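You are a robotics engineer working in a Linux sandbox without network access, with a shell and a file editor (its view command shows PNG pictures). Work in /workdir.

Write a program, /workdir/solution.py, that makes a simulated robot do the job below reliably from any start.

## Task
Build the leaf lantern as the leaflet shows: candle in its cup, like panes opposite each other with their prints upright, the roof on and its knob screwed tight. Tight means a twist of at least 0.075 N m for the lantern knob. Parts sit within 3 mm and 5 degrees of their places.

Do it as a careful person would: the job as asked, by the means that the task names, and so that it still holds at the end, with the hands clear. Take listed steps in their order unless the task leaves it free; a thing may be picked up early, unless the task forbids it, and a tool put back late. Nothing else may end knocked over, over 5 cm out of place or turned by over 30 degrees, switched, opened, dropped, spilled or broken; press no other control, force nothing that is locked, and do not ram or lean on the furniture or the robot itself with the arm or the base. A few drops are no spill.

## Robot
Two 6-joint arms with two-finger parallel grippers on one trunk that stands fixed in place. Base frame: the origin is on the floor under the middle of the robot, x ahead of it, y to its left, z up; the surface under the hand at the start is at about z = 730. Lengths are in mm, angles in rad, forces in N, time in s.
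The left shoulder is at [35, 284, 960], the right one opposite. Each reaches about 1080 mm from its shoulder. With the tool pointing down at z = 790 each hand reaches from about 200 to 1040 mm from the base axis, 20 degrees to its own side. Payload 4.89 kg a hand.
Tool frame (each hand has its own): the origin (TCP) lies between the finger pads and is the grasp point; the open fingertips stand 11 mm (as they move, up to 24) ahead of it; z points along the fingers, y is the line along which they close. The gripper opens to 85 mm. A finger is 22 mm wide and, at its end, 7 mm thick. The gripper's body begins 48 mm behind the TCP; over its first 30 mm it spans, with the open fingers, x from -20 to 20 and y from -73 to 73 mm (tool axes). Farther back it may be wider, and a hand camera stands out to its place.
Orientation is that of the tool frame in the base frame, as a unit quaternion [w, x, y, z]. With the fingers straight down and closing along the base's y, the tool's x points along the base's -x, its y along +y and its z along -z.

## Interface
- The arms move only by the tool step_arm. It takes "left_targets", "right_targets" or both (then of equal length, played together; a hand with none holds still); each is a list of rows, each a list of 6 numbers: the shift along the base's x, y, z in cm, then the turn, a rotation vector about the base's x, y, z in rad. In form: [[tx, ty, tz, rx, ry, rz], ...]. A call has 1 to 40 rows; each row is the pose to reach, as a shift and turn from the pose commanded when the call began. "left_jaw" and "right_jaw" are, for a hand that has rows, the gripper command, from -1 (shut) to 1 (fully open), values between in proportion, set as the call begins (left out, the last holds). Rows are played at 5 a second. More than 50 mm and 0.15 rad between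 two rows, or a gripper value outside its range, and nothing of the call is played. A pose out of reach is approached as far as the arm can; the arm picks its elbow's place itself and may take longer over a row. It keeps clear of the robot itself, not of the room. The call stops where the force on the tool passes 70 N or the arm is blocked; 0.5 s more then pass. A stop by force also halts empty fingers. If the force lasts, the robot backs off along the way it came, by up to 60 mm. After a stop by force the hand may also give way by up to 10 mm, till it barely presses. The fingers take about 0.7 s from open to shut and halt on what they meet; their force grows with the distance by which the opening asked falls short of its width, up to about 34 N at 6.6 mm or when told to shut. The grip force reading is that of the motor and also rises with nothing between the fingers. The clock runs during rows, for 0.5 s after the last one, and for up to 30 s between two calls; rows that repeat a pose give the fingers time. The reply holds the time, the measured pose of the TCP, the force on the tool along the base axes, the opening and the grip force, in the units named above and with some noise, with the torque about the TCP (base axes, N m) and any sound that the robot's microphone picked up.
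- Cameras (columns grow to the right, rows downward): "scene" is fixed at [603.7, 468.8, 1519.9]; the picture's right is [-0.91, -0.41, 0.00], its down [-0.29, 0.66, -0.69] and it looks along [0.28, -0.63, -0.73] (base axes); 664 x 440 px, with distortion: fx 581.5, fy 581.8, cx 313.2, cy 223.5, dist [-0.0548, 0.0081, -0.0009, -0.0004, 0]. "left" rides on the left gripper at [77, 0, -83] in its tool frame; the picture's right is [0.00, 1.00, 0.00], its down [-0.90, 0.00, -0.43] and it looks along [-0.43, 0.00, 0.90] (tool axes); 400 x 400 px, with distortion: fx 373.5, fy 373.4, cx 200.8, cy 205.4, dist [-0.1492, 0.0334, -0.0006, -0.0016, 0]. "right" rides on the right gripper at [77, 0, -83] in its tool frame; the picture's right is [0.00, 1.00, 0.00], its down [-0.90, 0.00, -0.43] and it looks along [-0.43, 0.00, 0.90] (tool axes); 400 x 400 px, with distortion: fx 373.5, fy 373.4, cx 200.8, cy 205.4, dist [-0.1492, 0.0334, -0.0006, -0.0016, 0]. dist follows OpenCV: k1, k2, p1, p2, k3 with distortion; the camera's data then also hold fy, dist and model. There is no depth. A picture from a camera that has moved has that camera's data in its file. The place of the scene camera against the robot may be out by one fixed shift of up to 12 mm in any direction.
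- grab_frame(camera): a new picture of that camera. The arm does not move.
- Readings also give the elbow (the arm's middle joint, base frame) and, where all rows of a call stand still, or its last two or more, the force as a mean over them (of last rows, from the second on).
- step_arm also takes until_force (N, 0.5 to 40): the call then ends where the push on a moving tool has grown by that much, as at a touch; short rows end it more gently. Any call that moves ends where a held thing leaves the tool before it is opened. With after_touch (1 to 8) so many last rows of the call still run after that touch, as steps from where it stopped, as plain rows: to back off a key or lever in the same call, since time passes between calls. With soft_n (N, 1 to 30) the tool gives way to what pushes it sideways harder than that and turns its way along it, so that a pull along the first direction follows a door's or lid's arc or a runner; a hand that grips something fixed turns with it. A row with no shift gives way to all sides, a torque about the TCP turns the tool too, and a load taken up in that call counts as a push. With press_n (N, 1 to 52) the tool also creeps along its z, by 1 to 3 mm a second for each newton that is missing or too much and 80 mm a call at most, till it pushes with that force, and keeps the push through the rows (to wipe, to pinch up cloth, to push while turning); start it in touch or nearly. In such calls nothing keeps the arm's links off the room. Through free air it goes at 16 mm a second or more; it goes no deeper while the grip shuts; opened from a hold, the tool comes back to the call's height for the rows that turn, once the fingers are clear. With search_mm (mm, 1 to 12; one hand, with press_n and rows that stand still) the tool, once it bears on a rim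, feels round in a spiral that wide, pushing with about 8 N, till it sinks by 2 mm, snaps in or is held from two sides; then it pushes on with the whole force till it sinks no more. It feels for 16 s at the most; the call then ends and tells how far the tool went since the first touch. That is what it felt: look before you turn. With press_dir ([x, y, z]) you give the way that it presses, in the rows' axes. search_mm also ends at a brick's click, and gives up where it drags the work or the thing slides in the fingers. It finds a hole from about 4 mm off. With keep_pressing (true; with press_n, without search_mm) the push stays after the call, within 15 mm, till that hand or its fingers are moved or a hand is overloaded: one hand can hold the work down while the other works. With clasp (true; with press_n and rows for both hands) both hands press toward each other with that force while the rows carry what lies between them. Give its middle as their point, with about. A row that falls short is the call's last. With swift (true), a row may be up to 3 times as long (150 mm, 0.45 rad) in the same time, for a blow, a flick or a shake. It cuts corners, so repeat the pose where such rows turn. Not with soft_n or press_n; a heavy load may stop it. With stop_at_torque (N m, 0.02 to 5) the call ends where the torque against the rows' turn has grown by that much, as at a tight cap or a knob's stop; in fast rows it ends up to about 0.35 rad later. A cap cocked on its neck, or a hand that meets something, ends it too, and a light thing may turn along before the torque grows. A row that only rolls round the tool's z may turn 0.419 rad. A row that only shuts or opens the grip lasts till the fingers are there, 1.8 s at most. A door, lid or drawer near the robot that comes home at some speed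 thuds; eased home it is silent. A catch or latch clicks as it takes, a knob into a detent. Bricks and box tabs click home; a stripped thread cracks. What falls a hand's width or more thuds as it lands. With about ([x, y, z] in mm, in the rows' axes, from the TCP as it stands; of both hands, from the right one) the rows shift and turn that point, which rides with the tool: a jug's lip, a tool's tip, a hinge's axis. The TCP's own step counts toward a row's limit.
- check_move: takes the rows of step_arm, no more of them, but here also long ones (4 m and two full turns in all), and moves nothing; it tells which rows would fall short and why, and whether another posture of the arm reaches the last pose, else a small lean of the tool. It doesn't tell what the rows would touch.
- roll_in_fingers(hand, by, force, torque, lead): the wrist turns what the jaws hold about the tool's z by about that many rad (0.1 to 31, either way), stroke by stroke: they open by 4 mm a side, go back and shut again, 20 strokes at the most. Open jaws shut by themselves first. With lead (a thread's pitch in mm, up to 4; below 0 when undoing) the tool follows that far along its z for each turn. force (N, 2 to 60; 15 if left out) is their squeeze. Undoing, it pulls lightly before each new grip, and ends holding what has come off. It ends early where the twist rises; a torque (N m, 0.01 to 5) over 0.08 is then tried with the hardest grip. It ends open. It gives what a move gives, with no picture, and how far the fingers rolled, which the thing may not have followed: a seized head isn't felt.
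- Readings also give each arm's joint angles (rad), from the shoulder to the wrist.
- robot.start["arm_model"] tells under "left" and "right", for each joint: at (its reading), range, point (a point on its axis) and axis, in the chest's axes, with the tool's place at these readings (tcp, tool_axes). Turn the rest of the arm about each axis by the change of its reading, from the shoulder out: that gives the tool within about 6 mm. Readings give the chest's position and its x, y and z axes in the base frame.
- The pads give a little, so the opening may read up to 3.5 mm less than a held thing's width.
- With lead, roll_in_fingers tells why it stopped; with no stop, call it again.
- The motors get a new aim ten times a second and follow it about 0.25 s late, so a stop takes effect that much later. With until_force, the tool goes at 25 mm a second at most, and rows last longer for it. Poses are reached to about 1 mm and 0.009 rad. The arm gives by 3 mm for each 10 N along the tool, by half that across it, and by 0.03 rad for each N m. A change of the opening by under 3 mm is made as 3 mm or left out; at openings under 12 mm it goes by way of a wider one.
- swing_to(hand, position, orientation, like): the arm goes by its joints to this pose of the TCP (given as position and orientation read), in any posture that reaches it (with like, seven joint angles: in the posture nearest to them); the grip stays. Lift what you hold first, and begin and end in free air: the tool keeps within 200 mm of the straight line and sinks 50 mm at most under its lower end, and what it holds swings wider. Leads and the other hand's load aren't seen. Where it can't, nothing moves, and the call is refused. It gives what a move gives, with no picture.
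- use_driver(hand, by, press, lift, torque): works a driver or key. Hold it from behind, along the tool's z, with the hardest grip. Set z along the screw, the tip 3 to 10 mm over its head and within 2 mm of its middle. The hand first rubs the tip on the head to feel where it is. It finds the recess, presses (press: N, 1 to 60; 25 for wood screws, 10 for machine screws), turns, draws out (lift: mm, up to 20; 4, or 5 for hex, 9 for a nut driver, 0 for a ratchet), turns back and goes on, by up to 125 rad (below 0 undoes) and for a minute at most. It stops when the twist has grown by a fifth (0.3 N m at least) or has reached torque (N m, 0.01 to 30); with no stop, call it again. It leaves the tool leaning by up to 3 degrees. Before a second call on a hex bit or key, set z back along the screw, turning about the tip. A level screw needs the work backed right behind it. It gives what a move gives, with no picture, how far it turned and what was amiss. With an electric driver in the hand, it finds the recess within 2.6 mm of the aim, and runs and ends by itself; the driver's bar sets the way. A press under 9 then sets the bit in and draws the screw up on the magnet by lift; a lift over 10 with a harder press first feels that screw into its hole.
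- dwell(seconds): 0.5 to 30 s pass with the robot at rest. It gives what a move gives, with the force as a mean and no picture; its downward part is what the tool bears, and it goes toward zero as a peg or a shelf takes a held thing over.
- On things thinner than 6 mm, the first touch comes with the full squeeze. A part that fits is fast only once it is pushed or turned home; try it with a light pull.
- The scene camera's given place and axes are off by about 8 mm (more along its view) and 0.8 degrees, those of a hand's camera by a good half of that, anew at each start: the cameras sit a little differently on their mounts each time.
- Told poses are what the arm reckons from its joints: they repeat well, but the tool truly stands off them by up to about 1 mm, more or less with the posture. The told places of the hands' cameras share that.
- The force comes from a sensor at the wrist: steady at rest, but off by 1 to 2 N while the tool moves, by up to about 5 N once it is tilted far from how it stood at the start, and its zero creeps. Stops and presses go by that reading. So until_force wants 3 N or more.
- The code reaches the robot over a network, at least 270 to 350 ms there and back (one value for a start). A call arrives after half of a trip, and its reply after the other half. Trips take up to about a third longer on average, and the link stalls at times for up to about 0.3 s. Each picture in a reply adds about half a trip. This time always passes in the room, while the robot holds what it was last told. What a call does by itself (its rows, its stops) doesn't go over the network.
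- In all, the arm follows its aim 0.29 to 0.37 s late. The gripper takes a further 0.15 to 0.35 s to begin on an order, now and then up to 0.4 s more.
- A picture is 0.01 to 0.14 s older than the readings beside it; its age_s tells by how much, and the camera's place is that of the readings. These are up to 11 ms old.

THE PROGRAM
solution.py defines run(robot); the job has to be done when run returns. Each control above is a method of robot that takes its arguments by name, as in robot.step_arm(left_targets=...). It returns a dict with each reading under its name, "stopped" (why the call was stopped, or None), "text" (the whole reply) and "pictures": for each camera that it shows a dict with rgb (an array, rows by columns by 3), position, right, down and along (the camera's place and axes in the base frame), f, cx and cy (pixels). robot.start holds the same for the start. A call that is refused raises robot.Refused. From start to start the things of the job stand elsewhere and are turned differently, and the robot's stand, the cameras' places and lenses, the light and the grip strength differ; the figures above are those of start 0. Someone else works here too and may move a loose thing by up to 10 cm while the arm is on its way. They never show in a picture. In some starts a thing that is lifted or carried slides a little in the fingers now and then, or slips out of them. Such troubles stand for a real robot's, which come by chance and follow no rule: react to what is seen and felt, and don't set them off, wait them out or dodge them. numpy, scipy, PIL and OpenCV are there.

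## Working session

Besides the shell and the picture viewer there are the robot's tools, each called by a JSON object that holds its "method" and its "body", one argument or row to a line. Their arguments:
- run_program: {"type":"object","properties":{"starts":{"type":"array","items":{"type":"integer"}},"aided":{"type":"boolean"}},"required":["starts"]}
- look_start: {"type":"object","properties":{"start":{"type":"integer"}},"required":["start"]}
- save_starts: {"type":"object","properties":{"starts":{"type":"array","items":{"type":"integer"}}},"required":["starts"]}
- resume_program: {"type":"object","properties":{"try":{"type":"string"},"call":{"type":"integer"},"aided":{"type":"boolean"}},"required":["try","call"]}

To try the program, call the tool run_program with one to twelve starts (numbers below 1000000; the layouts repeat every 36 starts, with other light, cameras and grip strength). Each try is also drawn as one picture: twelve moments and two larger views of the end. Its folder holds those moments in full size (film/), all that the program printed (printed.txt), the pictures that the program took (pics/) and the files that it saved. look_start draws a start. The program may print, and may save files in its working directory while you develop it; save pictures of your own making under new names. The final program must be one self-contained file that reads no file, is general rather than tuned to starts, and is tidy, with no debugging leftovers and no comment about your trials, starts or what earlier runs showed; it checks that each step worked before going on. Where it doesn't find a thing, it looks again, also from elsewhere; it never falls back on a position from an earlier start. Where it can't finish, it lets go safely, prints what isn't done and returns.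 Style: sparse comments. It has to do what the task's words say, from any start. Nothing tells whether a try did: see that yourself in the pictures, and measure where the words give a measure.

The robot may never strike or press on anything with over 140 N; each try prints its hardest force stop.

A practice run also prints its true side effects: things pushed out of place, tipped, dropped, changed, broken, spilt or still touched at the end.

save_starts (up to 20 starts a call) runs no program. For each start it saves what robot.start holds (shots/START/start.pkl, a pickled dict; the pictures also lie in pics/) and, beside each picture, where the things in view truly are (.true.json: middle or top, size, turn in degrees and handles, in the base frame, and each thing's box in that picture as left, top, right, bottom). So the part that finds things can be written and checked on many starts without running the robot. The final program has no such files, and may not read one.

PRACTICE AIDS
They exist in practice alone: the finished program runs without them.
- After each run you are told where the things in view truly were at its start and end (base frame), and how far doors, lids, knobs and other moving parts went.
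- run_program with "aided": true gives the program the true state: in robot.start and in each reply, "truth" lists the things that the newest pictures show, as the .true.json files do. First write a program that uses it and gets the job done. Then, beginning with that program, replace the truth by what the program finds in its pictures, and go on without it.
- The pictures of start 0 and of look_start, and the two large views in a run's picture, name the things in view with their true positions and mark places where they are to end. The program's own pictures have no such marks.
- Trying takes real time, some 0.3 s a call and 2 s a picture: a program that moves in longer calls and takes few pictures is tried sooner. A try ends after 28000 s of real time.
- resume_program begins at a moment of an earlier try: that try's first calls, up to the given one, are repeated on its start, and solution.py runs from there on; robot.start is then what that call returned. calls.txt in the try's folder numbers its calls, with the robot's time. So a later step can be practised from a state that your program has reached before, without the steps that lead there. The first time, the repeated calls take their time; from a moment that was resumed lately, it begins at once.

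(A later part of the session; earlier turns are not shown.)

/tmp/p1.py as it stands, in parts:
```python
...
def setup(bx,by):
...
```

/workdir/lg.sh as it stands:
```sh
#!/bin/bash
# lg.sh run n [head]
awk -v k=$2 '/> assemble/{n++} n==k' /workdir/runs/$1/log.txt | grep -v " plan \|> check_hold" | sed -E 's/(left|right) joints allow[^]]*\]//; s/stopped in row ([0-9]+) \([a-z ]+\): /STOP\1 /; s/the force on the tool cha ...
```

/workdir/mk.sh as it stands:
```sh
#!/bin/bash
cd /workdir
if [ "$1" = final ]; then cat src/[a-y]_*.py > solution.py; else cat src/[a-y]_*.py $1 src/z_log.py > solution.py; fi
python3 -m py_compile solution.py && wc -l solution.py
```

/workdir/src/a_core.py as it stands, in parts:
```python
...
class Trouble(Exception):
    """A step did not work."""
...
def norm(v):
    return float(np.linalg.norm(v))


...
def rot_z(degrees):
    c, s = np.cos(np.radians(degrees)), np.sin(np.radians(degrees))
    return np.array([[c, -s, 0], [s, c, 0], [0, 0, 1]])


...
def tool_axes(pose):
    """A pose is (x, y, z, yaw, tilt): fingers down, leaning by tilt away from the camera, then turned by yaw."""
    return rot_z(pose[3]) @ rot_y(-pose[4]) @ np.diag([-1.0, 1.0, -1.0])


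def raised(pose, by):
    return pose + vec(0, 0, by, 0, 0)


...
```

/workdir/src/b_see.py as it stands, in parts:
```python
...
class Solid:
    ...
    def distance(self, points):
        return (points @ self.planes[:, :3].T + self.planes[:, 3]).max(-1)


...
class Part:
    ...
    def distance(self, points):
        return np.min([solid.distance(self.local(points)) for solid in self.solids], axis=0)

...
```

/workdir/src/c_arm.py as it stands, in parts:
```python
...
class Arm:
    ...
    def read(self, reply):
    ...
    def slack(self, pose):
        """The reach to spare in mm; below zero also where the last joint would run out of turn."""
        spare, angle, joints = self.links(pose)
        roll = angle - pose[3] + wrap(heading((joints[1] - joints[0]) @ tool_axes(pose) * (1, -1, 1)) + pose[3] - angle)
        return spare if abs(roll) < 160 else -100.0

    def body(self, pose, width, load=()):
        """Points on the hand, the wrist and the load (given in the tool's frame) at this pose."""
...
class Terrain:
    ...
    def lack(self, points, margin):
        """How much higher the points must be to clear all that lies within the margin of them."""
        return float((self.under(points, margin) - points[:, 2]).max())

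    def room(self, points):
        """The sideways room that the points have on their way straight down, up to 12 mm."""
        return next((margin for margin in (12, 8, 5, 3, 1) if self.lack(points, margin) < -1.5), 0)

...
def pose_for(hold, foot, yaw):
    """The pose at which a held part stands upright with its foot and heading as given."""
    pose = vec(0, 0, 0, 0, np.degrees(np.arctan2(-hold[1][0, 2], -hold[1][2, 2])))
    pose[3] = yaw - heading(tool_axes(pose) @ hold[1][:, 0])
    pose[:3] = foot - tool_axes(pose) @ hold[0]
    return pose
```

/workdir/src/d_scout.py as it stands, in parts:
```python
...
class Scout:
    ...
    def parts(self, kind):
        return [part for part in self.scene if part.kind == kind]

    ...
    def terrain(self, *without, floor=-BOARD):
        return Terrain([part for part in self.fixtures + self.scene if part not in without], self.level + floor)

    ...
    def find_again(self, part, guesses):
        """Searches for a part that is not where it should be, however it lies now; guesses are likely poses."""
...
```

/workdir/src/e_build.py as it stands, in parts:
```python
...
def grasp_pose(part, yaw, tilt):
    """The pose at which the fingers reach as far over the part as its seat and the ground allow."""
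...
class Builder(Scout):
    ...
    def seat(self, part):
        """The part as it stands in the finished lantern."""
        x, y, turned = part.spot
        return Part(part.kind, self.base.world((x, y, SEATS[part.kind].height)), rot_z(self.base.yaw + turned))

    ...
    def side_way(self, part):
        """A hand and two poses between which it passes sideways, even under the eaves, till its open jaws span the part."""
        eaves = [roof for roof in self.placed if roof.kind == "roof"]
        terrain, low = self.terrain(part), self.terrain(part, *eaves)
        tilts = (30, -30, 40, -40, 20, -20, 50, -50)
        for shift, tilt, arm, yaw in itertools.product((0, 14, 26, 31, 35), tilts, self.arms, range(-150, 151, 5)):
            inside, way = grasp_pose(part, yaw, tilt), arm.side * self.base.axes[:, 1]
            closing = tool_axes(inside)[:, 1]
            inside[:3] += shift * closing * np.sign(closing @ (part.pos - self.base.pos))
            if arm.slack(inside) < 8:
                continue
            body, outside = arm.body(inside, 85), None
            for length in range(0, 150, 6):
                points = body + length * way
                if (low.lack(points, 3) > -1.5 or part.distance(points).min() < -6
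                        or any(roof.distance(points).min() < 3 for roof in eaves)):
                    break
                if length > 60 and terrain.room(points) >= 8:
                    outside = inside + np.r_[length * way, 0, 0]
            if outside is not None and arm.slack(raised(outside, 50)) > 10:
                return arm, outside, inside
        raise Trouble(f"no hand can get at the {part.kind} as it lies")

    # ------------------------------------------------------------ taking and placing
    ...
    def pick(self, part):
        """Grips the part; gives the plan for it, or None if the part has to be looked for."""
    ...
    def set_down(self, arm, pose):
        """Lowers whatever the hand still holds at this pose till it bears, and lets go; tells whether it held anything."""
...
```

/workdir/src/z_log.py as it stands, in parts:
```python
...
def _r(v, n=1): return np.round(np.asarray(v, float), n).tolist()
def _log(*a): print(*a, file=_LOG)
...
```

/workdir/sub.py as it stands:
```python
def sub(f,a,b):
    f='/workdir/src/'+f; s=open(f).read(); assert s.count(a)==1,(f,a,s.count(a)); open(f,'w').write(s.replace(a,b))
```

View /workdir/runs/029_start49/film.png

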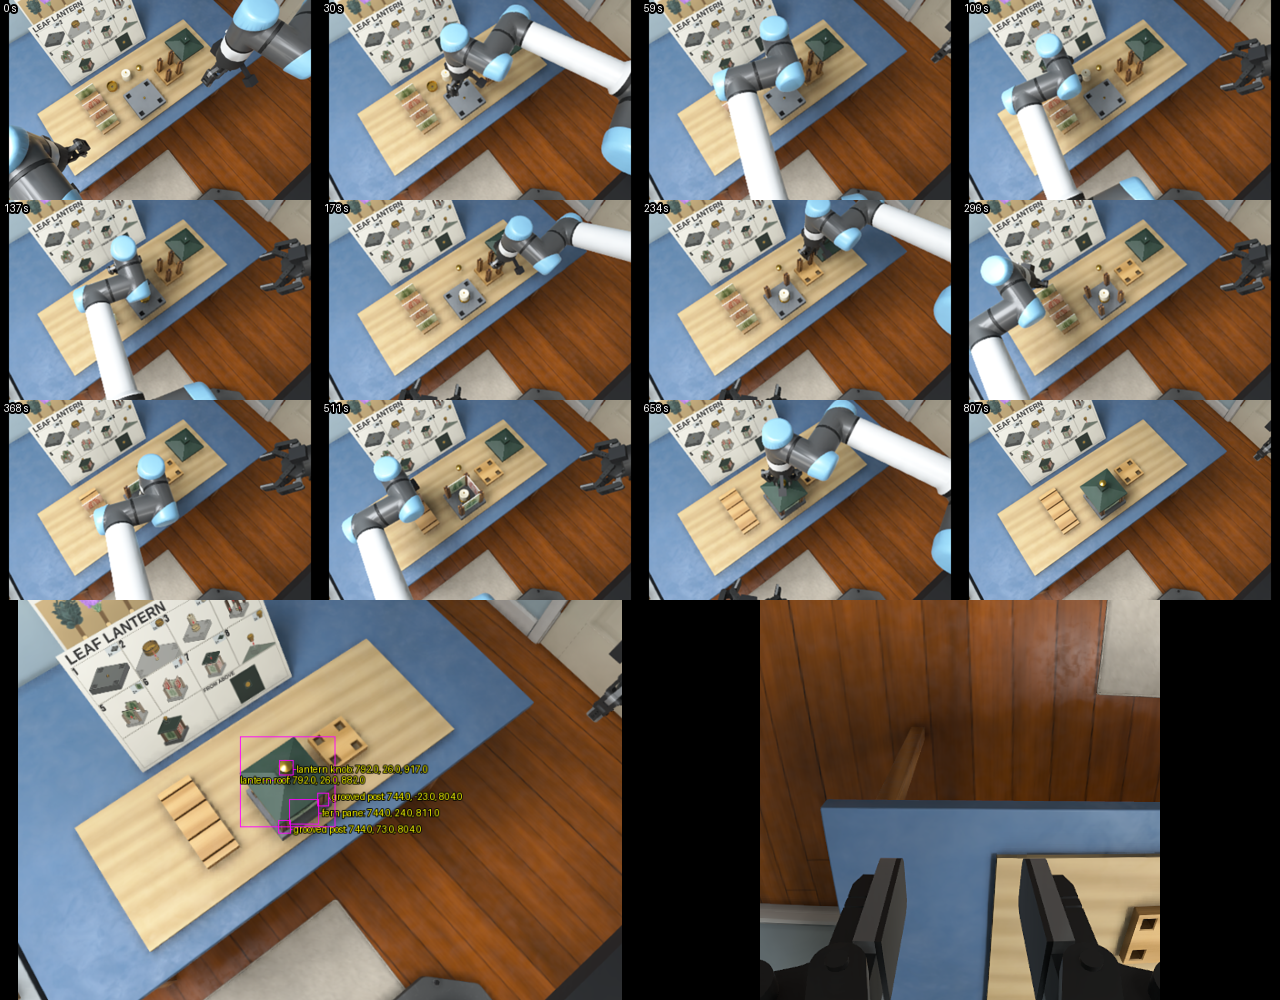

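```bash
cd /workdir && cat > src/dev_hide.py <<'EOF'

# ---- dev: the robot itself sets the knob behind the base, to practise the search and the rake
_rng = np.random.default_rng()
_assemble = Builder.assemble
_count, _home = [0], []
def _assemble2(s, part):
    _count[0] += 1
    if _count[0] == 3:
        knob, = s.parts('knob'); knob.spot = (0, 0, 0); _home.append(copy.copy(knob))
        target = s.base.pos + (_rng.uniform(88, 112), _rng.uniform(-40, 30), 0)
        for _ in range(3):
            plan = s.pick(knob)
            if plan: break
            s.find_again(knob, [_home[0]])
        arm, T = plan.arm, s.terrain(knob)
        poses = [pose_for(arm.hold, target, y) for y in range(-180, 180, 10)]
        pose = max(poses, key=lambda p: min(arm.slack(raised(p, 50)), 15) + T.room(arm.body(p, 40)) - abs(p[3] - arm.pose[3]) / 90)
        s.set_down(arm, pose)
        _log('DROP set knob at', _r(target - s.base.pos), _r(knob.pos))
    if part.kind == 'knob' and _home:
        h = _home.pop(); part.pos, part.axes = h.pos, h.axes
    _assemble(s, part)
Builder.assemble = _assemble2
EOF
./mk.sh src/dev_hide.py
```

```text
1481 solution.py
```

{"method": "run_program", "body": {
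  "starts": [1,2,3,13],
  "aided": true
}}

```text
start 1: the program ran to its end; ended at 588 s after 254 calls; force stops 0; side effects: none; picture: runs/030_start1/film.png
truly, at the start (base frame, mm): lantern cup middle [877.0, 3.0, 751.0], turned -90.0 degrees; battery candle middle [877.0, -75.0, 772.0], turned -90.0 degrees; grooved post middle [752.0, -210.0, 796.0], turned -90.0 degrees; grooved post middle [752.0, -270.0, 796.0], turned -90.0 degrees; grooved post middle [812.0, -210.0, 796.0], turned -90.0 degrees; grooved post middle [812.0, -270.0, 796.0], turned -90.0 degrees; fern pane middle [738.0, 110.0, 785.0], turned -90.0 degrees; fern pane middle [902.0, 110.0, 785.0], turned -90.0 degrees; berry pane middle [790.0, 110.0, 785.0], turned -90.0 degrees; berry pane middle [846.0, 110.0, 785.0], turned -90.0 degrees; lantern roof middle [852.0, -390.0, 772.0], turned -90.0 degrees; lantern knob middle [877.0, -143.0, 755.0], turned -90.0 degrees; slate lantern base middle [742.0, -75.0, 757.0], turned -90.0 degrees
truly, at the end (base frame, mm): grooved post middle [790.0, -27.0, 804.0], turned -90.0 degrees; grooved post middle [790.0, -123.0, 804.0], turned -90.0 degrees; grooved post middle [694.0, -27.0, 804.0], turned -90.0 degrees; grooved post middle [694.0, -123.0, 804.0], turned -90.0 degrees; fern pane middle [694.0, -76.0, 811.0], turned -90.0 degrees; berry pane middle [743.0, -123.0, 811.0], turned 0.0 degrees; berry pane middle [742.0, -27.0, 811.0], turned 0.0 degrees; lantern roof middle [743.0, -75.0, 882.0], turned -90.0 degrees; lantern knob middle [832.0, -94.0, 755.0], turned -100.0 degrees; bud posy middle [752.0, 608.0, 806.0], turned -90.0 degrees; heather posy middle [752.0, 663.0, 806.0], turned -90.0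 degrees
Stopped: no hand can get at the knob as it lies. Not done: 1 knob(s) not placed, knob not tight.

start 2: the program ran to its end; ended at 943 s after 337 calls; force stops 0; side effects: none; picture: runs/030_start2/film.png
truly, at the start (base frame, mm): lantern cup middle [877.0, 153.0, 751.0], turned -90.0 degrees; battery candle middle [877.0, 75.0, 772.0], turned -90.0 degrees; grooved post middle [752.0, -60.0, 796.0], turned -90.0 degrees; grooved post middle [752.0, -120.0, 796.0], turned -90.0 degrees; grooved post middle [812.0, -60.0, 796.0], turned -90.0 degrees; grooved post middle [812.0, -120.0, 796.0], turned -90.0 degrees; fern pane middle [738.0, 260.0, 785.0], turned -90.0 degrees; fern pane middle [902.0, 260.0, 785.0], turned -90.0 degrees; berry pane middle [790.0, 260.0, 785.0], turned -90.0 degrees; berry pane middle [846.0, 260.0, 785.0], turned -90.0 degrees; lantern roof middle [852.0, -240.0, 772.0], turned -90.0 degrees; lantern knob middle [877.0, 7.0, 755.0], turned -90.0 degrees; slate lantern base middle [742.0, 75.0, 757.0], turned -90.0 degrees; lantern board middle [812.0, 75.0, 744.0], turned -90.0 degrees
truly, at the end (base frame, mm): grooved post middle [790.0, 27.0, 804.0], turned -90.0 degrees; grooved post middle [694.0, 27.0, 804.0], turned -90.0 degrees; grooved post middle [694.0, 123.0, 804.0], turned -90.0 degrees; fern pane middle [694.0, 75.0, 811.0], turned -90.0 degrees; berry pane middle [741.0, 27.0, 811.0], turned -1.0 degrees; lantern roof middle [743.0, 75.0, 882.0], turned -90.0 degrees; lantern knob middle [743.0, 76.0, 917.0], turned 169.0 degrees

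start 3: the program ran to its end; ended at 1063 s after 385 calls; force stops 0; side effects: none; picture: runs/030_start3/film.png
truly, at the start (base frame, mm): lantern cup middle [877.0, 103.0, 751.0], turned -90.0 degrees; battery candle middle [877.0, 25.0, 772.0], turned -90.0 degrees; grooved post middle [752.0, -110.0, 796.0], turned -90.0 degrees; grooved post middle [752.0, -170.0, 796.0], turned -90.0 degrees; grooved post middle [812.0, -110.0, 796.0], turned -90.0 degrees; grooved post middle [812.0, -170.0, 796.0], turned -90.0 degrees; fern pane middle [738.0, 210.0, 785.0], turned -90.0 degrees; fern pane middle [902.0, 210.0, 785.0], turned -90.0 degrees; berry pane middle [790.0, 210.0, 785.0], turned -90.0 degrees; berry pane middle [846.0, 210.0, 785.0], turned -90.0 degrees; lantern roof middle [852.0, -290.0, 772.0], turned -90.0 degrees; lantern knob middle [877.0, -43.0, 755.0], turned -90.0 degrees; slate lantern base middle [742.0, 25.0, 757.0], turned -90.0 degrees; lantern board middle [812.0, 25.0, 744.0], turned -90.0 degrees
truly, at the end (base frame, mm): grooved post middle [790.0, 73.0, 804.0], turned -90.0 degrees; grooved post middle [694.0, -23.0, 804.0], turned -90.0 degrees; grooved post middle [694.0, 73.0, 804.0], turned -90.0 degrees; berry pane middle [742.0, 73.0, 811.0], turned 0.0 degrees; lantern roof middle [742.0, 25.0, 882.0], turned -90.0 degrees; lantern knob middle [742.0, 25.0, 917.0], turned 138.0 degrees

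start 13: the program ran to its end; ended at 922 s after 321 calls; force stops 0; side effects: none; picture: runs/030_start13/film.png
truly, at the start (base frame, mm): lantern cup middle [927.0, 103.0, 751.0], turned -90.0 degrees; battery candle middle [927.0, 25.0, 772.0], turned -90.0 degrees; grooved post middle [802.0, -110.0, 796.0], turned -90.0 degrees; grooved post middle [802.0, -170.0, 796.0], turned -90.0 degrees; grooved post middle [862.0, -110.0, 796.0], turned -90.0 degrees; grooved post middle [862.0, -170.0, 796.0], turned -90.0 degrees; fern pane middle [788.0, 210.0, 785.0], turned -90.0 degrees; fern pane middle [952.0, 210.0, 785.0], turned -90.0 degrees; berry pane middle [840.0, 210.0, 785.0], turned -90.0 degrees; berry pane middle [896.0, 210.0, 785.0], turned -90.0 degrees; lantern roof middle [902.0, -290.0, 772.0], turned -90.0 degrees; lantern knob middle [927.0, -43.0, 755.0], turned -90.0 degrees
truly, at the end (base frame, mm): grooved post middle [840.0, -23.0, 804.0], turned -90.0 degrees; grooved post middle [744.0, -23.0, 804.0], turned -90.0 degrees; grooved post middle [744.0, 73.0, 804.0], turned -90.0 degrees; fern pane middle [744.0, 26.0, 811.0], turned -90.0 degrees; berry pane middle [791.0, -23.0, 811.0], turned 0.0 degrees; lantern roof middle [792.0, 25.0, 882.0], turned -90.0 degrees; lantern knob middle [792.0, 25.0, 917.0], turned -119.0 degrees
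```

```bash
cd /workdir && ./st.py 030 | grep -v TRUE; for r in 1 2 3 13; do echo == $r; ./lg.sh 030_start$r 12 400 230 | grep -E "rake|side_way|< identify|> find_again|< pick|STOP" | head -20; done
```

```text
030_start1 steps 12 ['#254', 't587'] ['Stopped: no hand can get at the knob as it lies. Not done: 1 knob(s) not placed, knob not tight.']
     3:post #76 DROP set knob at [89.9, -18.8, 0.0] [832.5, -94.3, 740.7]
     12:knob #251 < identify knob@[831.6, -92.9, 740.4]lean4
030_start13 steps 12 ['#321', 't922'] 
     3:post #81 DROP set knob at [97.6, 24.4, 0.0] [891.2, 39.8, 741.2]
     12:knob #254 < identify knob@[890.8, 39.4, 741.3]
     12:knob #284 < identify knob@[920.5, 129.2, 741.6]
030_start2 steps 12 ['#337', 't942'] 
     3:post #80 DROP set knob at [109.8, 17.4, 0.0] [851.7, 93.0, 739.8]
     10:pane #213 berry pane off [0.4, -1.1, -5.2] tilt 0 mine 0.3 yaw -0.0
     10:pane hold 0.98 6.27 0.97
     10:pane tries2
     11:roof #246 < identify roof@[787.1, -248.7, 741.1]
     12:knob #286 < identify knob@[851.1, 92.6, 740.7]
030_start3 steps 12 ['#385', 't1062'] 
     2:candle #82 < identify candle@[860.9, 100.3, 742.7]
     2:candle #92 battery candle off [-0.3, -0.9, -5.7] tilt 1 mine 0.4 yaw 27.0
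     2:candle hold 0.88 4.47 0.9
     3:post #111 DROP set knob at [105.1, 25.0, 0.0] [847.5, 50.4, 742.2]
     3:post #120 grooved post off [0.1, -0.5, -5.9] tilt 1 mine 0.3 yaw -0.0
     3:post hold 0.92 4.57 0.92
     5:post #150 grooved post off [-0.3, 0.5, -3.4] tilt 0 mine 0.2 yaw -0.1
     5:post hold 0.85 2.19 0.86
     10:pane #238 berry pane off [-0.3, 0.1, -8.3] tilt 0 mine 0.4 yaw 0.2
     10:pane hold 0.85 7.31 0.93
     11:roof #255 lantern roof off [-0.1, 0.2, -8.4] tilt 0 mine 0.1 yaw -0.1
     11:roof hold 0.83 5.92 0.82
     12:knob #285 < identify knob@[846.8, 49.3, 742.3]
     12:knob #310 < identify knob@[847.1, 50.1, 742.8]
     12:knob #335 < identify knob@[846.7, 50.2, 742.8]
     12:knob #356 lantern knob off [0.5, -0.4, -3.3] tilt 0 mine 0.1 yaw -30.0
     12:knob hold 0.79 2.16 0.88
== 1
< pick None
> find_again ['knob@[876.6, -142.0, 740.6]', ['knob@[876.6, -142.0, 740.6]', 'knob@[742.1, -75.2, 908.6]']]
< identify knob@[831.6, -92.9, 740.4]lean4
> rake ['knob@[831.6, -92.9, 740.4]lean4']
> side_way ['knob@[831.6, -92.9, 740.4]lean4']
== 2
< pick None
> find_again ['knob@[876.0, 7.4, 740.2]', ['knob@[876.0, 7.4, 740.2]', 'knob@[741.3, 75.5, 908.2]']]
< identify knob@[851.1, 92.6, 740.7]
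< pick ['left', [853.94, 92.97, 771.14, -169.41, 12.0], [[3.53, 0.0, 30.33], [[0.95, 0.25, -0.21], [0.26, -0.97, -0.0], [-0.2, -0.05, -0.98]]], 11.85, [811.27, 402.69, 770.69, 90.0, 11.85], False]
  #298 t710 l n33 {'until_force': 4} [812.6, 402.3, 772.7] F [0.2, -0.7, 0.0] T [0.1, -0.04, 0.01] w 24.8 STOP23 force by as much as was asked; the commanded pose now lies on the row's line, as far along as the tool got
< pick ['left', [812.03, 406.13, 769.47, 3.22, 0.0], [[0.0, 0.0, 28.63], [[0.26, -0.97, -0.01], [-0.97, -0.26, -0.0], [0.0, 0.01, -1.0]]], 0.32, [741.16, 75.46, 936.88, -0.03, 0.32], True]
  #312 t741 l n21 {'until_force': 3.5} [740.8, 74.7, 938.7] F [0.0, -0.4, 0.6] T [0.09, -0.02, 0.01] w 24.8 STOP16 force by as much as was asked; the commanded pose now lies on the row's line, as far along as the tool got
== 3
< pick None
> find_again ['knob@[877.9, -42.1, 742.2]', ['knob@[877.9, -42.1, 742.2]', 'knob@[742.5, 25.3, 910.2]']]
< identify knob@[846.8, 49.3, 742.3]
< pick None
> find_again ['knob@[846.4, 49.4, 742.3]', ['knob@[846.8, 49.3, 742.3]', 'knob@[742.5, 25.3, 910.2]']]
< identify knob@[847.1, 50.1, 742.8]
< pick None
> find_again ['knob@[846.3, 50.1, 742.8]', ['knob@[847.1, 50.1, 742.8]', 'knob@[742.5, 25.3, 910.2]']]
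< identify knob@[846.7, 50.2, 742.8]
< pick ['left', [850.1, 54.19, 773.76, -134.42, 20.0], [[5.81, -0.0, 30.84], [[-0.24, 0.91, -0.34], [0.97, 0.26, 0.0], [0.09, -0.32, -0.94]]], 19.64, [812.56, 350.43, 773.26, 90.0, 19.64], False]
  #346 t825 l n33 {'until_force': 4} [812.0, 350.5, 773.7] F [1.9, 0.8, 1.9] T [-0.19, 0.19, 0.12] w 24.3 STOP22 force by as much as was asked; the commanded pose now lies on the row's line, as far along as the tool got
< pick ['left', [811.75, 355.77, 773.06, -0.25, 0.0], [[0.0, 0.0, 28.63], [[0.97, 0.26, -0.0], [0.26, -0.97, -0.01], [-0.0, 0.01, -1.0]]], 0.04, [742.49, 25.32, 938.87, 0.08, 0.04], True]
  #360 t855 l n20 {'until_force': 3.5} [742.0, 24.6, 939.9] F [-0.1, 0.4, 1.8] T [-0.03, 0.0, 0.02] w 24.3 STOP16 force by as much as was asked; the commanded pose now lies on the row's line, as far along as the tool got
== 13
< pick None
> find_again ['knob@[927.1, -41.3, 741.2]', ['knob@[927.1, -41.3, 741.2]', 'knob@[791.8, 25.9, 909.2]']]
< identify knob@[890.8, 39.4, 741.3]
> rake ['knob@[890.8, 39.4, 741.3]']
> side_way ['knob@[890.8, 39.4, 741.3]']
< side_way ['left', [922.92, 146.89, 771.46, -100.0, 40.0], [923.21, 44.89, 771.46, -100.0, 40.0]]
< rake None
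< pick None
> find_again ['knob@[921.0, 136.0, 741.3]', ['knob@[890.8, 39.4, 741.3]', 'knob@[791.8, 25.9, 909.2]']]
< identify knob@[920.5, 129.2, 741.6]
< pick ['left', [918.69, 129.35, 771.5, -3.29, 8.0], [[2.37, 0.0, 29.9], [[-0.7, -0.7, -0.13], [-0.71, 0.71, 0.0], [0.09, 0.09, -0.99]]], 7.2, [790.42, 26.24, 939.13, -14.84, 7.2], True]
  #296 t714 l n21 {'until_force': 3.5} [792.3, 25.3, 939.7] F [-0.4, -1.4, 1.0] T [0.17, -0.05, 0.07] w 24.8 STOP17 force by as much as was asked; the commanded pose now lies on the row's line, as far along as the tool got
```

```bash
cd /workdir && cat /tmp/p5.py; ./lg.sh 030_start3 12 400 200 | grep -v "err " | awk '/< identify/{f=1} f' | head -24
```

```text
exec(open('/tmp/p1.py').read().split("if __name__")[0])
from multiprocessing import Pool
def sample(name,seed):
    rng=np.random.default_rng(seed)
    bx,by=rng.choice([742,792]),rng.choice([-75,-25,25,75]); b,K,names=setup(bx,by)
    for n in names[:names.index(name)]: s=b.seat(K[n]); K[n].pos,K[n].axes=s.pos,s.axes
    p=K[name]; home=p.pos.copy(); T=b.terrain(p)
    while 1:
        p.pos=home+rng.uniform(45,100)*rot_z(rng.uniform(0,360))[:,0]; p.axes=rot_z(rng.uniform(-30,30))
        c=p.world(p.corners)
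        if T.under(c,9).max()<742 and T.under(c,0).min()>740: return b,p
def job(a):
    b,p=sample(*a); t=time.time(); m=(p.pos-b.base.pos).round()[:2]
    try: pl=b.plan(p,b.arms); r='D' if pl.final else 'R'
    except Trouble: r='NONE'
    return a[0],r,b.base.pos[:2],m,time.time()-t
if __name__=='__main__':
  with Pool(2) as P:
    for name,N in eval(sys.argv[1]):
        R=P.map(job,[(name,s) for s in range(N)],1)
        print(name,collections.Counter(r[1] for r in R),'max t %.1f'%max(r[4] for r in R),' '.join(f'{r[1][0]}{r[2]}{r[3]}'.replace('.','') for r in R if r[1]!='D'),flush=True)
< identify knob@[846.8, 49.3, 742.3]
< find_again None
> pick ['knob@[846.8, 49.3, 742.3]']
  #287 t652 r n12 {'right_jaw': 1.0} [493.0, -224.7, 1112.7] F [-1.7, 3.2, 1.3] T [-0.39, -0.08, -0.3] w 85.1 
  #288 t659 l n26 {'left_jaw': -0.01} [838.4, 56.5, 908.1] F [-0.1, -0.7, 0.5] T [0.09, -0.02, -0.02] w 42.2 
  #289 pic left
    fit knob v [289] share 0.94 pos [846.43, 49.36, 742.29] moved [-0.41, 0.03, -0.0] rot [0.0, 0.0, 3.97] yaw 28.3 lean [0.0, 2.4]
< pick None
> find_again ['knob@[846.4, 49.4, 742.3]', ['knob@[846.8, 49.3, 742.3]', 'knob@[742.5, 25.3, 910.2]']]
  #290 t666 l n26 {'left_jaw': 1.0} [519.3, 429.5, 1048.1] F [-0.4, 0.3, 0.4] T [-0.03, 0.03, 0.0] w 84.7 
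  #291 t669 r n12 {'right_jaw': 1.0} [672.5, -103.7, 1142.0] F [-0.5, -0.2, 0.4] T [0.02, -0.03, -0.02] w 85.1 
  #292 pic right
  #293 t672 r n7 {'right_jaw': 1.0} [752.4, -204.4, 1142.0] F [0.4, -0.2, 0.2] T [-0.04, 0.01, -0.02] w 85.1 
  #294 pic right
  #295 t676 r n16 {'right_jaw': 1.0} [852.5, -124.5, 1012.2] F [-0.7, 0.4, 0.1] T [-0.02, -0.1, -0.04] w 85.1 
  #296 pic right
  #297 t681 r n17 {'right_jaw': 1.0} [519.4, -429.6, 1050.1] F [-0.2, -0.2, -0.0] T [-0.05, 0.08, -0.02] w 85.1 
  #298 t685 l n13 {'left_jaw': 1.0} [672.3, 155.7, 1140.9] F [-0.3, -0.4, 0.9] T [0.02, -0.01, 0.0] w 84.7 
  #299 pic left
  #300 t688 l n7 {'left_jaw': 1.0} [753.0, 255.0, 1140.7] F [-0.1, 0.2, 0.7] T [0.03, -0.01, 0.01] w 84.7 
  #301 pic left
  #302 t692 l n16 {'left_jaw': 1.0} [851.4, 174.8, 1010.2] F [-0.0, -0.1, 0.6] T [0.02, 0.04, 0.0] w 84.7 
  #303 pic left
> follow ['base@[742.5, 25.3, 742.2]', ['.', '.', '.', '.', '.', '.']]
```

```bash
cd /workdir && cat > /tmp/p7.py <<'EOF'
exec(open('/tmp/p1.py').read().split("if __name__")[0])
from multiprocessing import Pool
def job(a):
    bx,by,dx,dy=a
    b,K,names=setup(bx,by)
    for n in names[:-1]: s=b.seat(K[n]); K[n].pos,K[n].axes=s.pos,s.axes; b.placed.append(K[n])
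    p=K['knob']; p.pos=b.base.pos+(dx,dy,0); p.axes=rot_z(-10)
    pl=b.plan(p,b.arms)
    if pl: return 'D' if pl.final else 'R'
    try: w=b.side_way(p)
    except Trouble: w=None
    return 'k' if w else '-'
dxs=(84,87,90,93,96,100,105); dys=(-50,-35,-20,0,20)
with Pool(2) as P:
  for bx,by in eval(sys.argv[1]):
    R=np.array(P.map(job,[(bx,by,dx,dy) for dy in dys for dx in dxs],1)).reshape(len(dys),-1)
    print(bx,by,' | '.join(''.join(r) for r in R),flush=True)
EOF
time python3 /tmp/p7.py "[(742,-75),(742,25),(792,-75),(792,75)]"
```

```text
742 -75 ---kkRD | ---kkRD | ---kkRR | kkkkkkR | kkkkkkk
742 25 -kkkkkD | -kkkkkk | -kkkkkk | kkkkkkk | kkkkkkk
792 -75 ------- | ------- | ------k | ---kkkk | ---kkkk
792 75 ---kkkk | ---kkkk | ---kkkk | ---kkkk | --kkkkk
real	1m45.592s
user	2m55.764s
sys	0m2.816s
```

```bash
cd /workdir && python3 - <<'EOF'
from sub import sub
sub('e_build.py', '''        tilts = (30, -30, 40, -40, 20, -20, 50, -50)
        for shift, tilt, arm, yaw in itertools.product((0, 14, 26, 31, 35), tilts, self.arms, range(-150, 151, 5)):
            inside, way = grasp_pose(part, yaw, tilt), arm.side * self.base.axes[:, 1]
            closing = tool_axes(inside)[:, 1]
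            inside[:3] += shift * closing * np.sign(closing @ (part.pos - self.base.pos))
            if arm.slack(inside) < 8:
                continue
            body, outside = arm.body(inside, 85), None
            for length in range(0, 150, 6):
                points = body + length * way
                if (low.lack(points, 3) > -1.5 or part.distance(points).min() < -6
                        or any(roof.distance(points).min() < 3 for roof in eaves)):
                    break
                if length > 60 and terrain.room(points) >= 8:
                    outside = inside + np.r_[length * way, 0, 0]
            if outside is not None and arm.slack(raised(outside, 50)) > 10:
                return arm, outside, inside
        raise Trouble(f"no hand can get at the {part.kind} as it lies")
''', '''        shifts, tilts = (0, 14, 26, 31, 35), (30, -30, 40, -40, 20, -20, 50, -50, 60)

        def free(points):
            return (low.lack(points, 3) < -1.5 and part.distance(points).min() > -6
                    and all(roof.distance(points).min() > 3 for roof in eaves))

        for shift, tilt, arm, yaw in itertools.product(shifts, tilts, self.arms, range(-175, 176, 5)):
            inside = grasp_pose(part, yaw, tilt)
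            closing = tool_axes(inside)[:, 1]
            inside[:3] += shift * closing * np.sign(closing @ (part.pos - self.base.pos))
            body = arm.body(inside, 85)
            for bearing in (90, -90, 75, -75) if arm.slack(inside) > 8 and free(body) else ():
                steps = np.outer(range(0, 150, 6), rot_z(self.base.yaw + arm.side * bearing)[:, 0])
                for step in list(itertools.takewhile(lambda step: free(body + step), steps))[:9:-1]:
                    outside = inside + np.r_[step, 0, 0]
                    if terrain.room(body + step) >= 8 and arm.slack(raised(outside, 50)) > 10:
                        return arm, outside, inside
        raise Trouble(f"no hand can get at the {part.kind} as it lies")
''')
EOF
./mk.sh; time python3 /tmp/p7.py "[(742,-75),(742,25),(792,-75),(792,75)]"
```

```text
1458 solution.py
742 -75 -kkkkRD | -kkkkRD | -kkkkRR | kkkkkkR | kkkkkkk
742 25 -kkkkkD | -kkkkkk | -kkkkkk | kkkkkkk | kkkkkkk
792 -75 --kkkkk | ---kkkk | ----kkk | ---kkkk | ---kkkk
792 75 --kkkkk | --kkkkk | ---kkkk | ---kkkk | --kkkkk
real	2m20.992s
user	3m52.851s
sys	0m2.962s
```

```bash
cd /workdir && python3 - <<'EOF'
from sub import sub
sub('e_build.py', '''            for bearing in (90, -90, 75, -75) if arm.slack(inside) > 8 and free(body) else ():
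                steps = np.outer(range(0, 150, 6), rot_z(self.base.yaw + arm.side * bearing)[:, 0])
                for step in list(itertools.takewhile(lambda step: free(body + step), steps))[:9:-1]:
                    outside = inside + np.r_[step, 0, 0]
                    if terrain.room(body + step) >= 8 and arm.slack(raised(outside, 50)) > 10:
                        return arm, outside, inside
''', '''            for bearing in (90, -90, 75, -75) if arm.slack(inside) > 8 and free(body) else ():
                steps = np.outer(range(0, 150, 6), rot_z(self.base.yaw + arm.side * bearing)[:, 0])
                for step in reversed(list(itertools.takewhile(lambda step: free(body + step), steps))):
                    outside = inside + np.r_[step, 0, 0]
                    if norm(step) > 60 and terrain.room(body + step) >= 8 and arm.slack(raised(outside, 50)) > 10:
                        return arm, outside, inside
''')
EOF
sed -i 's/_rng.uniform(88, 112)/_rng.uniform(89, 99)/' src/dev_hide.py; ./mk.sh src/dev_hide.py
```

```text
1481 solution.py
```

{"method": "run_program", "body": {
  "starts": [1,3,0,4,5,6],
  "aided": true
}}

```text
start 1: the program ran to its end; ended at 918 s after 318 calls; force stops 0; side effects: none; picture: runs/031_start1/film.png
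truly, at the start (base frame, mm): lantern cup middle [877.0, 3.0, 751.0], turned -90.0 degrees; battery candle middle [877.0, -75.0, 772.0], turned -90.0 degrees; grooved post middle [752.0, -210.0, 796.0], turned -90.0 degrees; grooved post middle [752.0, -270.0, 796.0], turned -90.0 degrees; grooved post middle [812.0, -210.0, 796.0], turned -90.0 degrees; grooved post middle [812.0, -270.0, 796.0], turned -90.0 degrees; fern pane middle [738.0, 110.0, 785.0], turned -90.0 degrees; fern pane middle [902.0, 110.0, 785.0], turned -90.0 degrees; berry pane middle [790.0, 110.0, 785.0], turned -90.0 degrees; berry pane middle [846.0, 110.0, 785.0], turned -90.0 degrees; lantern roof middle [852.0, -390.0, 772.0], turned -90.0 degrees; lantern knob middle [877.0, -143.0, 755.0], turned -90.0 degrees; slate lantern base middle [742.0, -75.0, 757.0], turned -90.0 degrees
truly, at the end (base frame, mm): grooved post middle [790.0, -27.0, 804.0], turned -90.0 degrees; grooved post middle [790.0, -123.0, 804.0], turned -90.0 degrees; grooved post middle [694.0, -27.0, 804.0], turned -90.0 degrees; grooved post middle [694.0, -123.0, 804.0], turned -89.0 degrees; fern pane middle [694.0, -75.0, 811.0], turned -90.0 degrees; berry pane middle [742.0, -123.0, 811.0], turned 0.0 degrees; berry pane middle [743.0, -27.0, 811.0], turned 0.0 degrees; lantern roof middle [742.0, -75.0, 882.0], turned -90.0 degrees; lantern knob middle [742.0, -75.0, 917.0], turned -103.0 degrees; bud posy middle [752.0, 608.0, 806.0], turned -90.0 degrees; heather posy middle [752.0, 663.0, 806.0], turned -90.0 degrees

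start 3: the program ran to its end; ended at 892 s after 321 calls; force stops 0; side effects: none; picture: runs/031_start3/film.png
truly, at the start (base frame, mm): lantern cup middle [877.0, 103.0, 751.0], turned -90.0 degrees; battery candle middle [877.0, 25.0, 772.0], turned -90.0 degrees; grooved post middle [752.0, -110.0, 796.0], turned -90.0 degrees; grooved post middle [752.0, -170.0, 796.0], turned -90.0 degrees; grooved post middle [812.0, -110.0, 796.0], turned -90.0 degrees; grooved post middle [812.0, -170.0, 796.0], turned -90.0 degrees; fern pane middle [738.0, 210.0, 785.0], turned -90.0 degrees; fern pane middle [902.0, 210.0, 785.0], turned -90.0 degrees; berry pane middle [790.0, 210.0, 785.0], turned -90.0 degrees; berry pane middle [846.0, 210.0, 785.0], turned -90.0 degrees; lantern roof middle [852.0, -290.0, 772.0], turned -90.0 degrees; lantern knob middle [877.0, -43.0, 755.0], turned -90.0 degrees; slate lantern base middle [742.0, 25.0, 757.0], turned -90.0 degrees; lantern board middle [812.0, 25.0, 744.0], turned -90.0 degrees
truly, at the end (base frame, mm): grooved post middle [790.0, 73.0, 804.0], turned -89.0 degrees; grooved post middle [694.0, -23.0, 804.0], turned -89.0 degrees; grooved post middle [694.0, 73.0, 804.0], turned -90.0 degrees; berry pane middle [742.0, 73.0, 811.0], turned 0.0 degrees; lantern roof middle [742.0, 25.0, 882.0], turned -90.0 degrees; lantern knob middle [742.0, 25.0, 917.0], turned -88.0 degrees

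start 0: the program ran to its end; ended at 990 s after 349 calls; force stops 0; side effects: none; picture: runs/031_start0/film.png
truly, at the start (base frame, mm): lantern cup middle [877.0, 3.0, 751.0], turned -90.0 degrees; battery candle middle [877.0, -75.0, 772.0], turned -90.0 degrees; grooved post middle [752.0, -210.0, 796.0], turned -90.0 degrees; grooved post middle [752.0, -270.0, 796.0], turned -90.0 degrees; grooved post middle [812.0, -210.0, 796.0], turned -90.0 degrees; grooved post middle [812.0, -270.0, 796.0], turned -90.0 degrees; fern pane middle [738.0, 110.0, 785.0], turned -90.0 degrees; fern pane middle [902.0, 110.0, 785.0], turned -90.0 degrees; berry pane middle [790.0, 110.0, 785.0], turned -90.0 degrees; berry pane middle [846.0, 110.0, 785.0], turned -90.0 degrees; lantern roof middle [852.0, -390.0, 772.0], turned -90.0 degrees; lantern knob middle [877.0, -143.0, 755.0], turned -90.0 degrees; slate lantern base middle [742.0, -75.0, 757.0], turned -90.0 degrees; lantern board middle [812.0, -75.0, 744.0], turned -90.0 degrees
truly, at the end (base frame, mm): grooved post middle [790.0, -27.0, 804.0], turned -89.0 degrees; grooved post middle [694.0, -27.0, 804.0], turned -90.0 degrees; grooved post middle [694.0, -123.0, 804.0], turned -90.0 degrees; fern pane middle [694.0, -76.0, 811.0], turned -90.0 degrees; berry pane middle [741.0, -27.0, 811.0], turned 0.0 degrees; lantern roof middle [742.0, -75.0, 882.0], turned -90.0 degrees; lantern knob middle [742.0, -75.0, 917.0], turned -87.0 degrees

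start 4: the program ran to its end; ended at 1158 s after 413 calls; force stops 0; side effects: none; picture: runs/031_start4/film.png
truly, at the start (base frame, mm): lantern cup middle [877.0, 53.0, 751.0], turned -90.0 degrees; battery candle middle [877.0, -25.0, 772.0], turned -90.0 degrees; grooved post middle [752.0, -160.0, 796.0], turned -90.0 degrees; grooved post middle [752.0, -220.0, 796.0], turned -90.0 degrees; grooved post middle [812.0, -160.0, 796.0], turned -90.0 degrees; grooved post middle [812.0, -220.0, 796.0], turned -90.0 degrees; fern pane middle [738.0, 160.0, 785.0], turned -90.0 degrees; fern pane middle [902.0, 160.0, 785.0], turned -90.0 degrees; berry pane middle [790.0, 160.0, 785.0], turned -90.0 degrees; berry pane middle [846.0, 160.0, 785.0], turned -90.0 degrees; lantern roof middle [852.0, -340.0, 772.0], turned -90.0 degrees; lantern knob middle [877.0, -93.0, 755.0], turned -90.0 degrees; slate lantern base middle [742.0, -25.0, 757.0], turned -90.0 degrees; lantern board middle [812.0, -25.0, 744.0], turned -90.0 degrees
truly, at the end (base frame, mm): grooved post middle [694.0, -73.0, 804.0], turned -90.0 degrees; lantern roof middle [742.0, -25.0, 882.0], turned -89.0 degrees; lantern knob middle [742.0, -25.0, 917.0], turned -103.0 degrees; bud posy middle [752.0, 658.0, 806.0], turned -90.0 degrees

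start 5: the program ran to its end; ended at 925 s after 334 calls; force stops 0; side effects: none; picture: runs/031_start5/film.png
truly, at the start (base frame, mm): lantern cup middle [877.0, 103.0, 751.0], turned -90.0 degrees; battery candle middle [877.0, 25.0, 772.0], turned -90.0 degrees; grooved post middle [752.0, -110.0, 796.0], turned -90.0 degrees; grooved post middle [752.0, -170.0, 796.0], turned -90.0 degrees; grooved post middle [812.0, -110.0, 796.0], turned -90.0 degrees; grooved post middle [812.0, -170.0, 796.0], turned -90.0 degrees; fern pane middle [738.0, 210.0, 785.0], turned -90.0 degrees; fern pane middle [902.0, 210.0, 785.0], turned -90.0 degrees; berry pane middle [790.0, 210.0, 785.0], turned -90.0 degrees; berry pane middle [846.0, 210.0, 785.0], turned -90.0 degrees; lantern roof middle [852.0, -290.0, 772.0], turned -90.0 degrees; lantern knob middle [877.0, -43.0, 755.0], turned -90.0 degrees; slate lantern base middle [742.0, 25.0, 757.0], turned -90.0 degrees; lantern board middle [812.0, 25.0, 744.0], turned -90.0 degrees
truly, at the end (base frame, mm): grooved post middle [790.0, -23.0, 804.0], turned -89.0 degrees; grooved post middle [694.0, -23.0, 804.0], turned -91.0 degrees; grooved post middle [694.0, 73.0, 804.0], turned -89.0 degrees; berry pane middle [743.0, -23.0, 811.0], turned 0.0 degrees; lantern roof middle [742.0, 25.0, 882.0], turned -89.0 degrees; lantern knob middle [742.0, 25.0, 917.0], turned -8.0 degrees; bud posy middle [752.0, 708.0, 806.0], turned -90.0 degrees

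start 6: the program ran to its end; ended at 890 s after 323 calls; force stops 0; side effects: none; picture: runs/031_start6/film.png
truly, at the start (base frame, mm): lantern cup middle [877.0, 103.0, 751.0], turned -90.0 degrees; battery candle middle [877.0, 25.0, 772.0], turned -90.0 degrees; grooved post middle [752.0, -110.0, 796.0], turned -90.0 degrees; grooved post middle [752.0, -170.0, 796.0], turned -90.0 degrees; grooved post middle [812.0, -110.0, 796.0], turned -90.0 degrees; grooved post middle [812.0, -170.0, 796.0], turned -90.0 degrees; fern pane middle [738.0, 210.0, 785.0], turned -90.0 degrees; fern pane middle [902.0, 210.0, 785.0], turned -90.0 degrees; berry pane middle [790.0, 210.0, 785.0], turned -90.0 degrees; berry pane middle [846.0, 210.0, 785.0], turned -90.0 degrees; lantern roof middle [852.0, -290.0, 772.0], turned -90.0 degrees; lantern knob middle [877.0, -43.0, 755.0], turned -90.0 degrees; slate lantern base middle [742.0, 25.0, 757.0], turned -90.0 degrees; bud posy middle [752.0, 708.0, 806.0], turned -90.0 degrees; lantern board middle [812.0, 25.0, 744.0], turned -90.0 degrees
truly, at the end (base frame, mm): grooved post middle [790.0, -23.0, 804.0], turned -90.0 degrees; grooved post middle [694.0, 73.0, 804.0], turned -90.0 degrees; grooved post middle [694.0, -23.0, 804.0], turned -90.0 degrees; berry pane middle [742.0, -23.0, 811.0], turned 0.0 degrees; lantern roof middle [741.0, 25.0, 882.0], turned -90.0 degrees; lantern knob middle [741.0, 25.0, 917.0], turned -93.0 degrees; bud posy middle [752.0, 708.0, 806.0], turned -90.0 degrees
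```

```bash
cd /workdir && ./st.py 031 | grep -v "off \[" ; for r in 0 1 3 4 5 6; do echo == $r; ./lg.sh 031_start$r 12 400 130 | grep -E "< side_way|< pick None|STOP.*force" | head -8 | cut -c1-130; done
```

```text
031_start0 steps 12 ['#349', 't990'] 
     3:post #76 DROP set knob at [94.3, -38.5, 0.0] [837.4, -113.4, 740.4]
     12:knob #250 < identify knob@[836.9, -113.4, 741.0]
     12:knob #280 < identify knob@[834.9, -122.9, 740.8]
     12:knob #311 < identify knob@[845.5, -147.8, 740.7]
031_start1 steps 12 ['#318', 't918'] 
     3:post #76 DROP set knob at [91.4, -18.5, 0.0] [833.8, -93.8, 740.4]
     12:knob #250 < identify knob@[832.9, -93.9, 741.3]
     12:knob #281 < identify knob@[889.1, -198.0, 741.1]
031_start3 steps 12 ['#321', 't892'] 
     3:post #81 DROP set knob at [90.6, 5.5, 0.0] [833.4, 31.1, 742.8]
     12:knob #254 < identify knob@[831.8, 30.8, 742.8]
     12:knob #284 < identify knob@[858.7, 116.4, 742.9]
031_start4 steps 12 ['#413', 't1158'] 
     3:post #77 DROP set knob at [91.8, -15.8, 0.0] [833.6, -41.9, 741.5]
     7:pane SLIP #148 t332 l n22  [891.6, 145.2, 875.4] stopped in row 7
     7:pane #169 < identify pane@[901.8, 161.0, 741.7]
     7:pane SLIP #180 t415 l n22  [896.8, 151.7, 876.5] stopped in row 7
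     7:pane #201 < identify pane@[901.6, 161.0, 741.6]
     9:pane hold 0.9 6.97 0.89
     11:roof #305 < identify roof@[778.3, -368.4, 741.9]
     12:knob #346 < identify knob@[832.5, -41.9, 741.9]
     12:knob #376 < identify knob@[889.0, 52.4, 741.9]
031_start5 steps 12 ['#334', 't925'] 
     3:post #81 DROP set knob at [89.2, 9.6, 0.0] [831.5, 34.5, 739.6]
     12:knob #255 < identify knob@[830.9, 33.9, 739.5]
     12:knob #285 < identify knob@[855.1, 119.6, 752.0]lean89
031_start6 steps 12 ['#323', 't890'] 
     3:post #81 DROP set knob at [90.7, -37.6, 0.0] [832.5, -14.7, 741.8]
     12:knob #256 < identify knob@[831.8, -13.8, 741.0]
     12:knob #286 < identify knob@[896.2, 108.7, 741.9]
== 0
< pick None
< side_way ['right', [884.69, -47.97, 769.6, 110.0, 50.0], [866.03, -117.51, 769.6, 110.0, 50.0]]
  #255 t582 r n20 {'until_force': 6} [874.6, -84.5, 769.9] F [2.2, -1.1, 3.2] T [-0.19, 0.03, 0.19] w 84.8 STOP12 force by as much
< pick None
< side_way ['right', [880.54, -49.71, 771.79, 115.0, 30.0], [861.89, -119.25, 771.79, 115.0, 30.0]]
< pick None
  #324 t785 r n21 {'until_force': 3.5} [742.4, -77.9, 939.2] F [-0.6, 0.6, 0.9] T [-0.04, -0.06, 0.0] w 25.0 STOP17 force by as mu
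== 1
< pick None
< side_way ['right', [893.18, -202.93, 772.25, 135.0, 20.0], [858.43, -75.59, 772.25, 135.0, 20.0]]
< pick None
  #293 t712 r n20 {'until_force': 3.5} [741.0, -76.7, 938.0] F [0.5, 0.9, 0.2] T [-0.12, 0.02, 0.01] w 24.4 STOP16 force by as muc
== 3
< pick None
< side_way ['left', [864.81, 129.68, 772.94, -115.0, 40.0], [864.59, 27.68, 772.94, -115.0, 40.0]]
< pick None
  #296 t685 l n21 {'until_force': 3.5} [742.6, 25.6, 938.2] F [0.0, 0.0, 0.7] T [-0.04, -0.06, 0.01] w 24.7 STOP17 force by as muc
== 4
< pick None
< side_way ['left', [894.8, 67.98, 772.09, -110.0, 40.0], [865.38, -42.16, 772.09, -110.0, 40.0]]
< pick None
  #388 t951 l n21 {'until_force': 3.5} [741.8, -25.3, 938.2] F [-0.4, 1.0, 0.8] T [-0.16, -0.07, 0.01] w 24.8 STOP17 force by as m
== 5
< pick None
< side_way ['left', [863.63, 132.83, 769.68, -115.0, 40.0], [863.65, 30.83, 769.68, -115.0, 40.0]]
< pick None
  #295 t685 l n26 {'until_force': 4} [812.5, 358.9, 767.7] F [0.2, 0.1, 0.9] T [-0.01, 0.01, 0.01] w 24.7 STOP17 force by as much 
  #309 t718 l n21 {'until_force': 3.5} [738.6, 13.4, 944.5] F [1.3, -0.1, -0.6] T [0.07, 0.15, 0.12] w 24.7 STOP15 force by as muc
== 6
< pick None
< side_way ['left', [901.86, 125.07, 771.18, -110.0, 40.0], [864.67, -14.04, 771.18, -110.0, 40.0]]
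< pick None
  #298 t686 l n21 {'until_force': 3.5} [741.4, 25.1, 939.0] F [-0.2, -0.5, -0.2] T [0.06, -0.11, 0.02] w 24.8 STOP16 force by as m
```

```bash
cd /workdir && ls runs | wc -l; for r in runs/*; do [ -f $r/log.txt ] && grep -q "^DROP [a-z]* 0\." $r/log.txt && continue; [ -f $r/log.txt ] && awk -v r=$(basename $r) '/^> assemble/{k=$3} /left the tool/{print r, k, $1, $3, $4, $5,$6,$7,$8,$9, "row", $(NF>20?0:0)}' $r/log.txt | sed -E 's/ row .*stopped in row ([0-9]+).*/ row \1/' | cut -c1-120; done 2>/dev/null | head -60
```

```text
109
014_start3 ['pane@[788.6, #166 l n26 [784.8, 185.2, 889.9] F [0.2, row 9
019_start12 ['cup@[877.2, #47 l n18 [741.4, 25.3, 827.3] F [0.1, row 18
019_start3 ['pane@[789.0, #175 l n27 [788.4, 193.5, 874.3] F [0.6, row 9
019_start8 ['pane@[840.7, #175 l n27 [836.5, 185.9, 878.4] F [-0.2, row 9
021_start23 ['knob@[877.6, #226 r n22 [877.2, -41.8, 841.9] F [0.7, row 6
027_start44 ['pane@[789.2, #159 l n22 [781.6, 185.5, 878.7] F [-0.2, row 9
028_start51 ['pane@[787.9, #178 l n27 [790.2, 146.9, 877.4] F [-0.3, row 8
028_start56 ['pane@[953.3, #164 l n23 [940.6, 241.6, 878.1] F [-0.1, row 9
029_start49 ['pane@[895.4, #195 l n26 [888.1, 200.0, 876.2] F [-0.2, row 9
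031_start4 ['pane@[901.6, #148 l n22 [891.6, 145.2, 875.4] F [0.3, row 7
031_start4 ['pane@[901.6, #180 l n22 [896.8, 151.7, 876.5] F [-0.2, row 7
```

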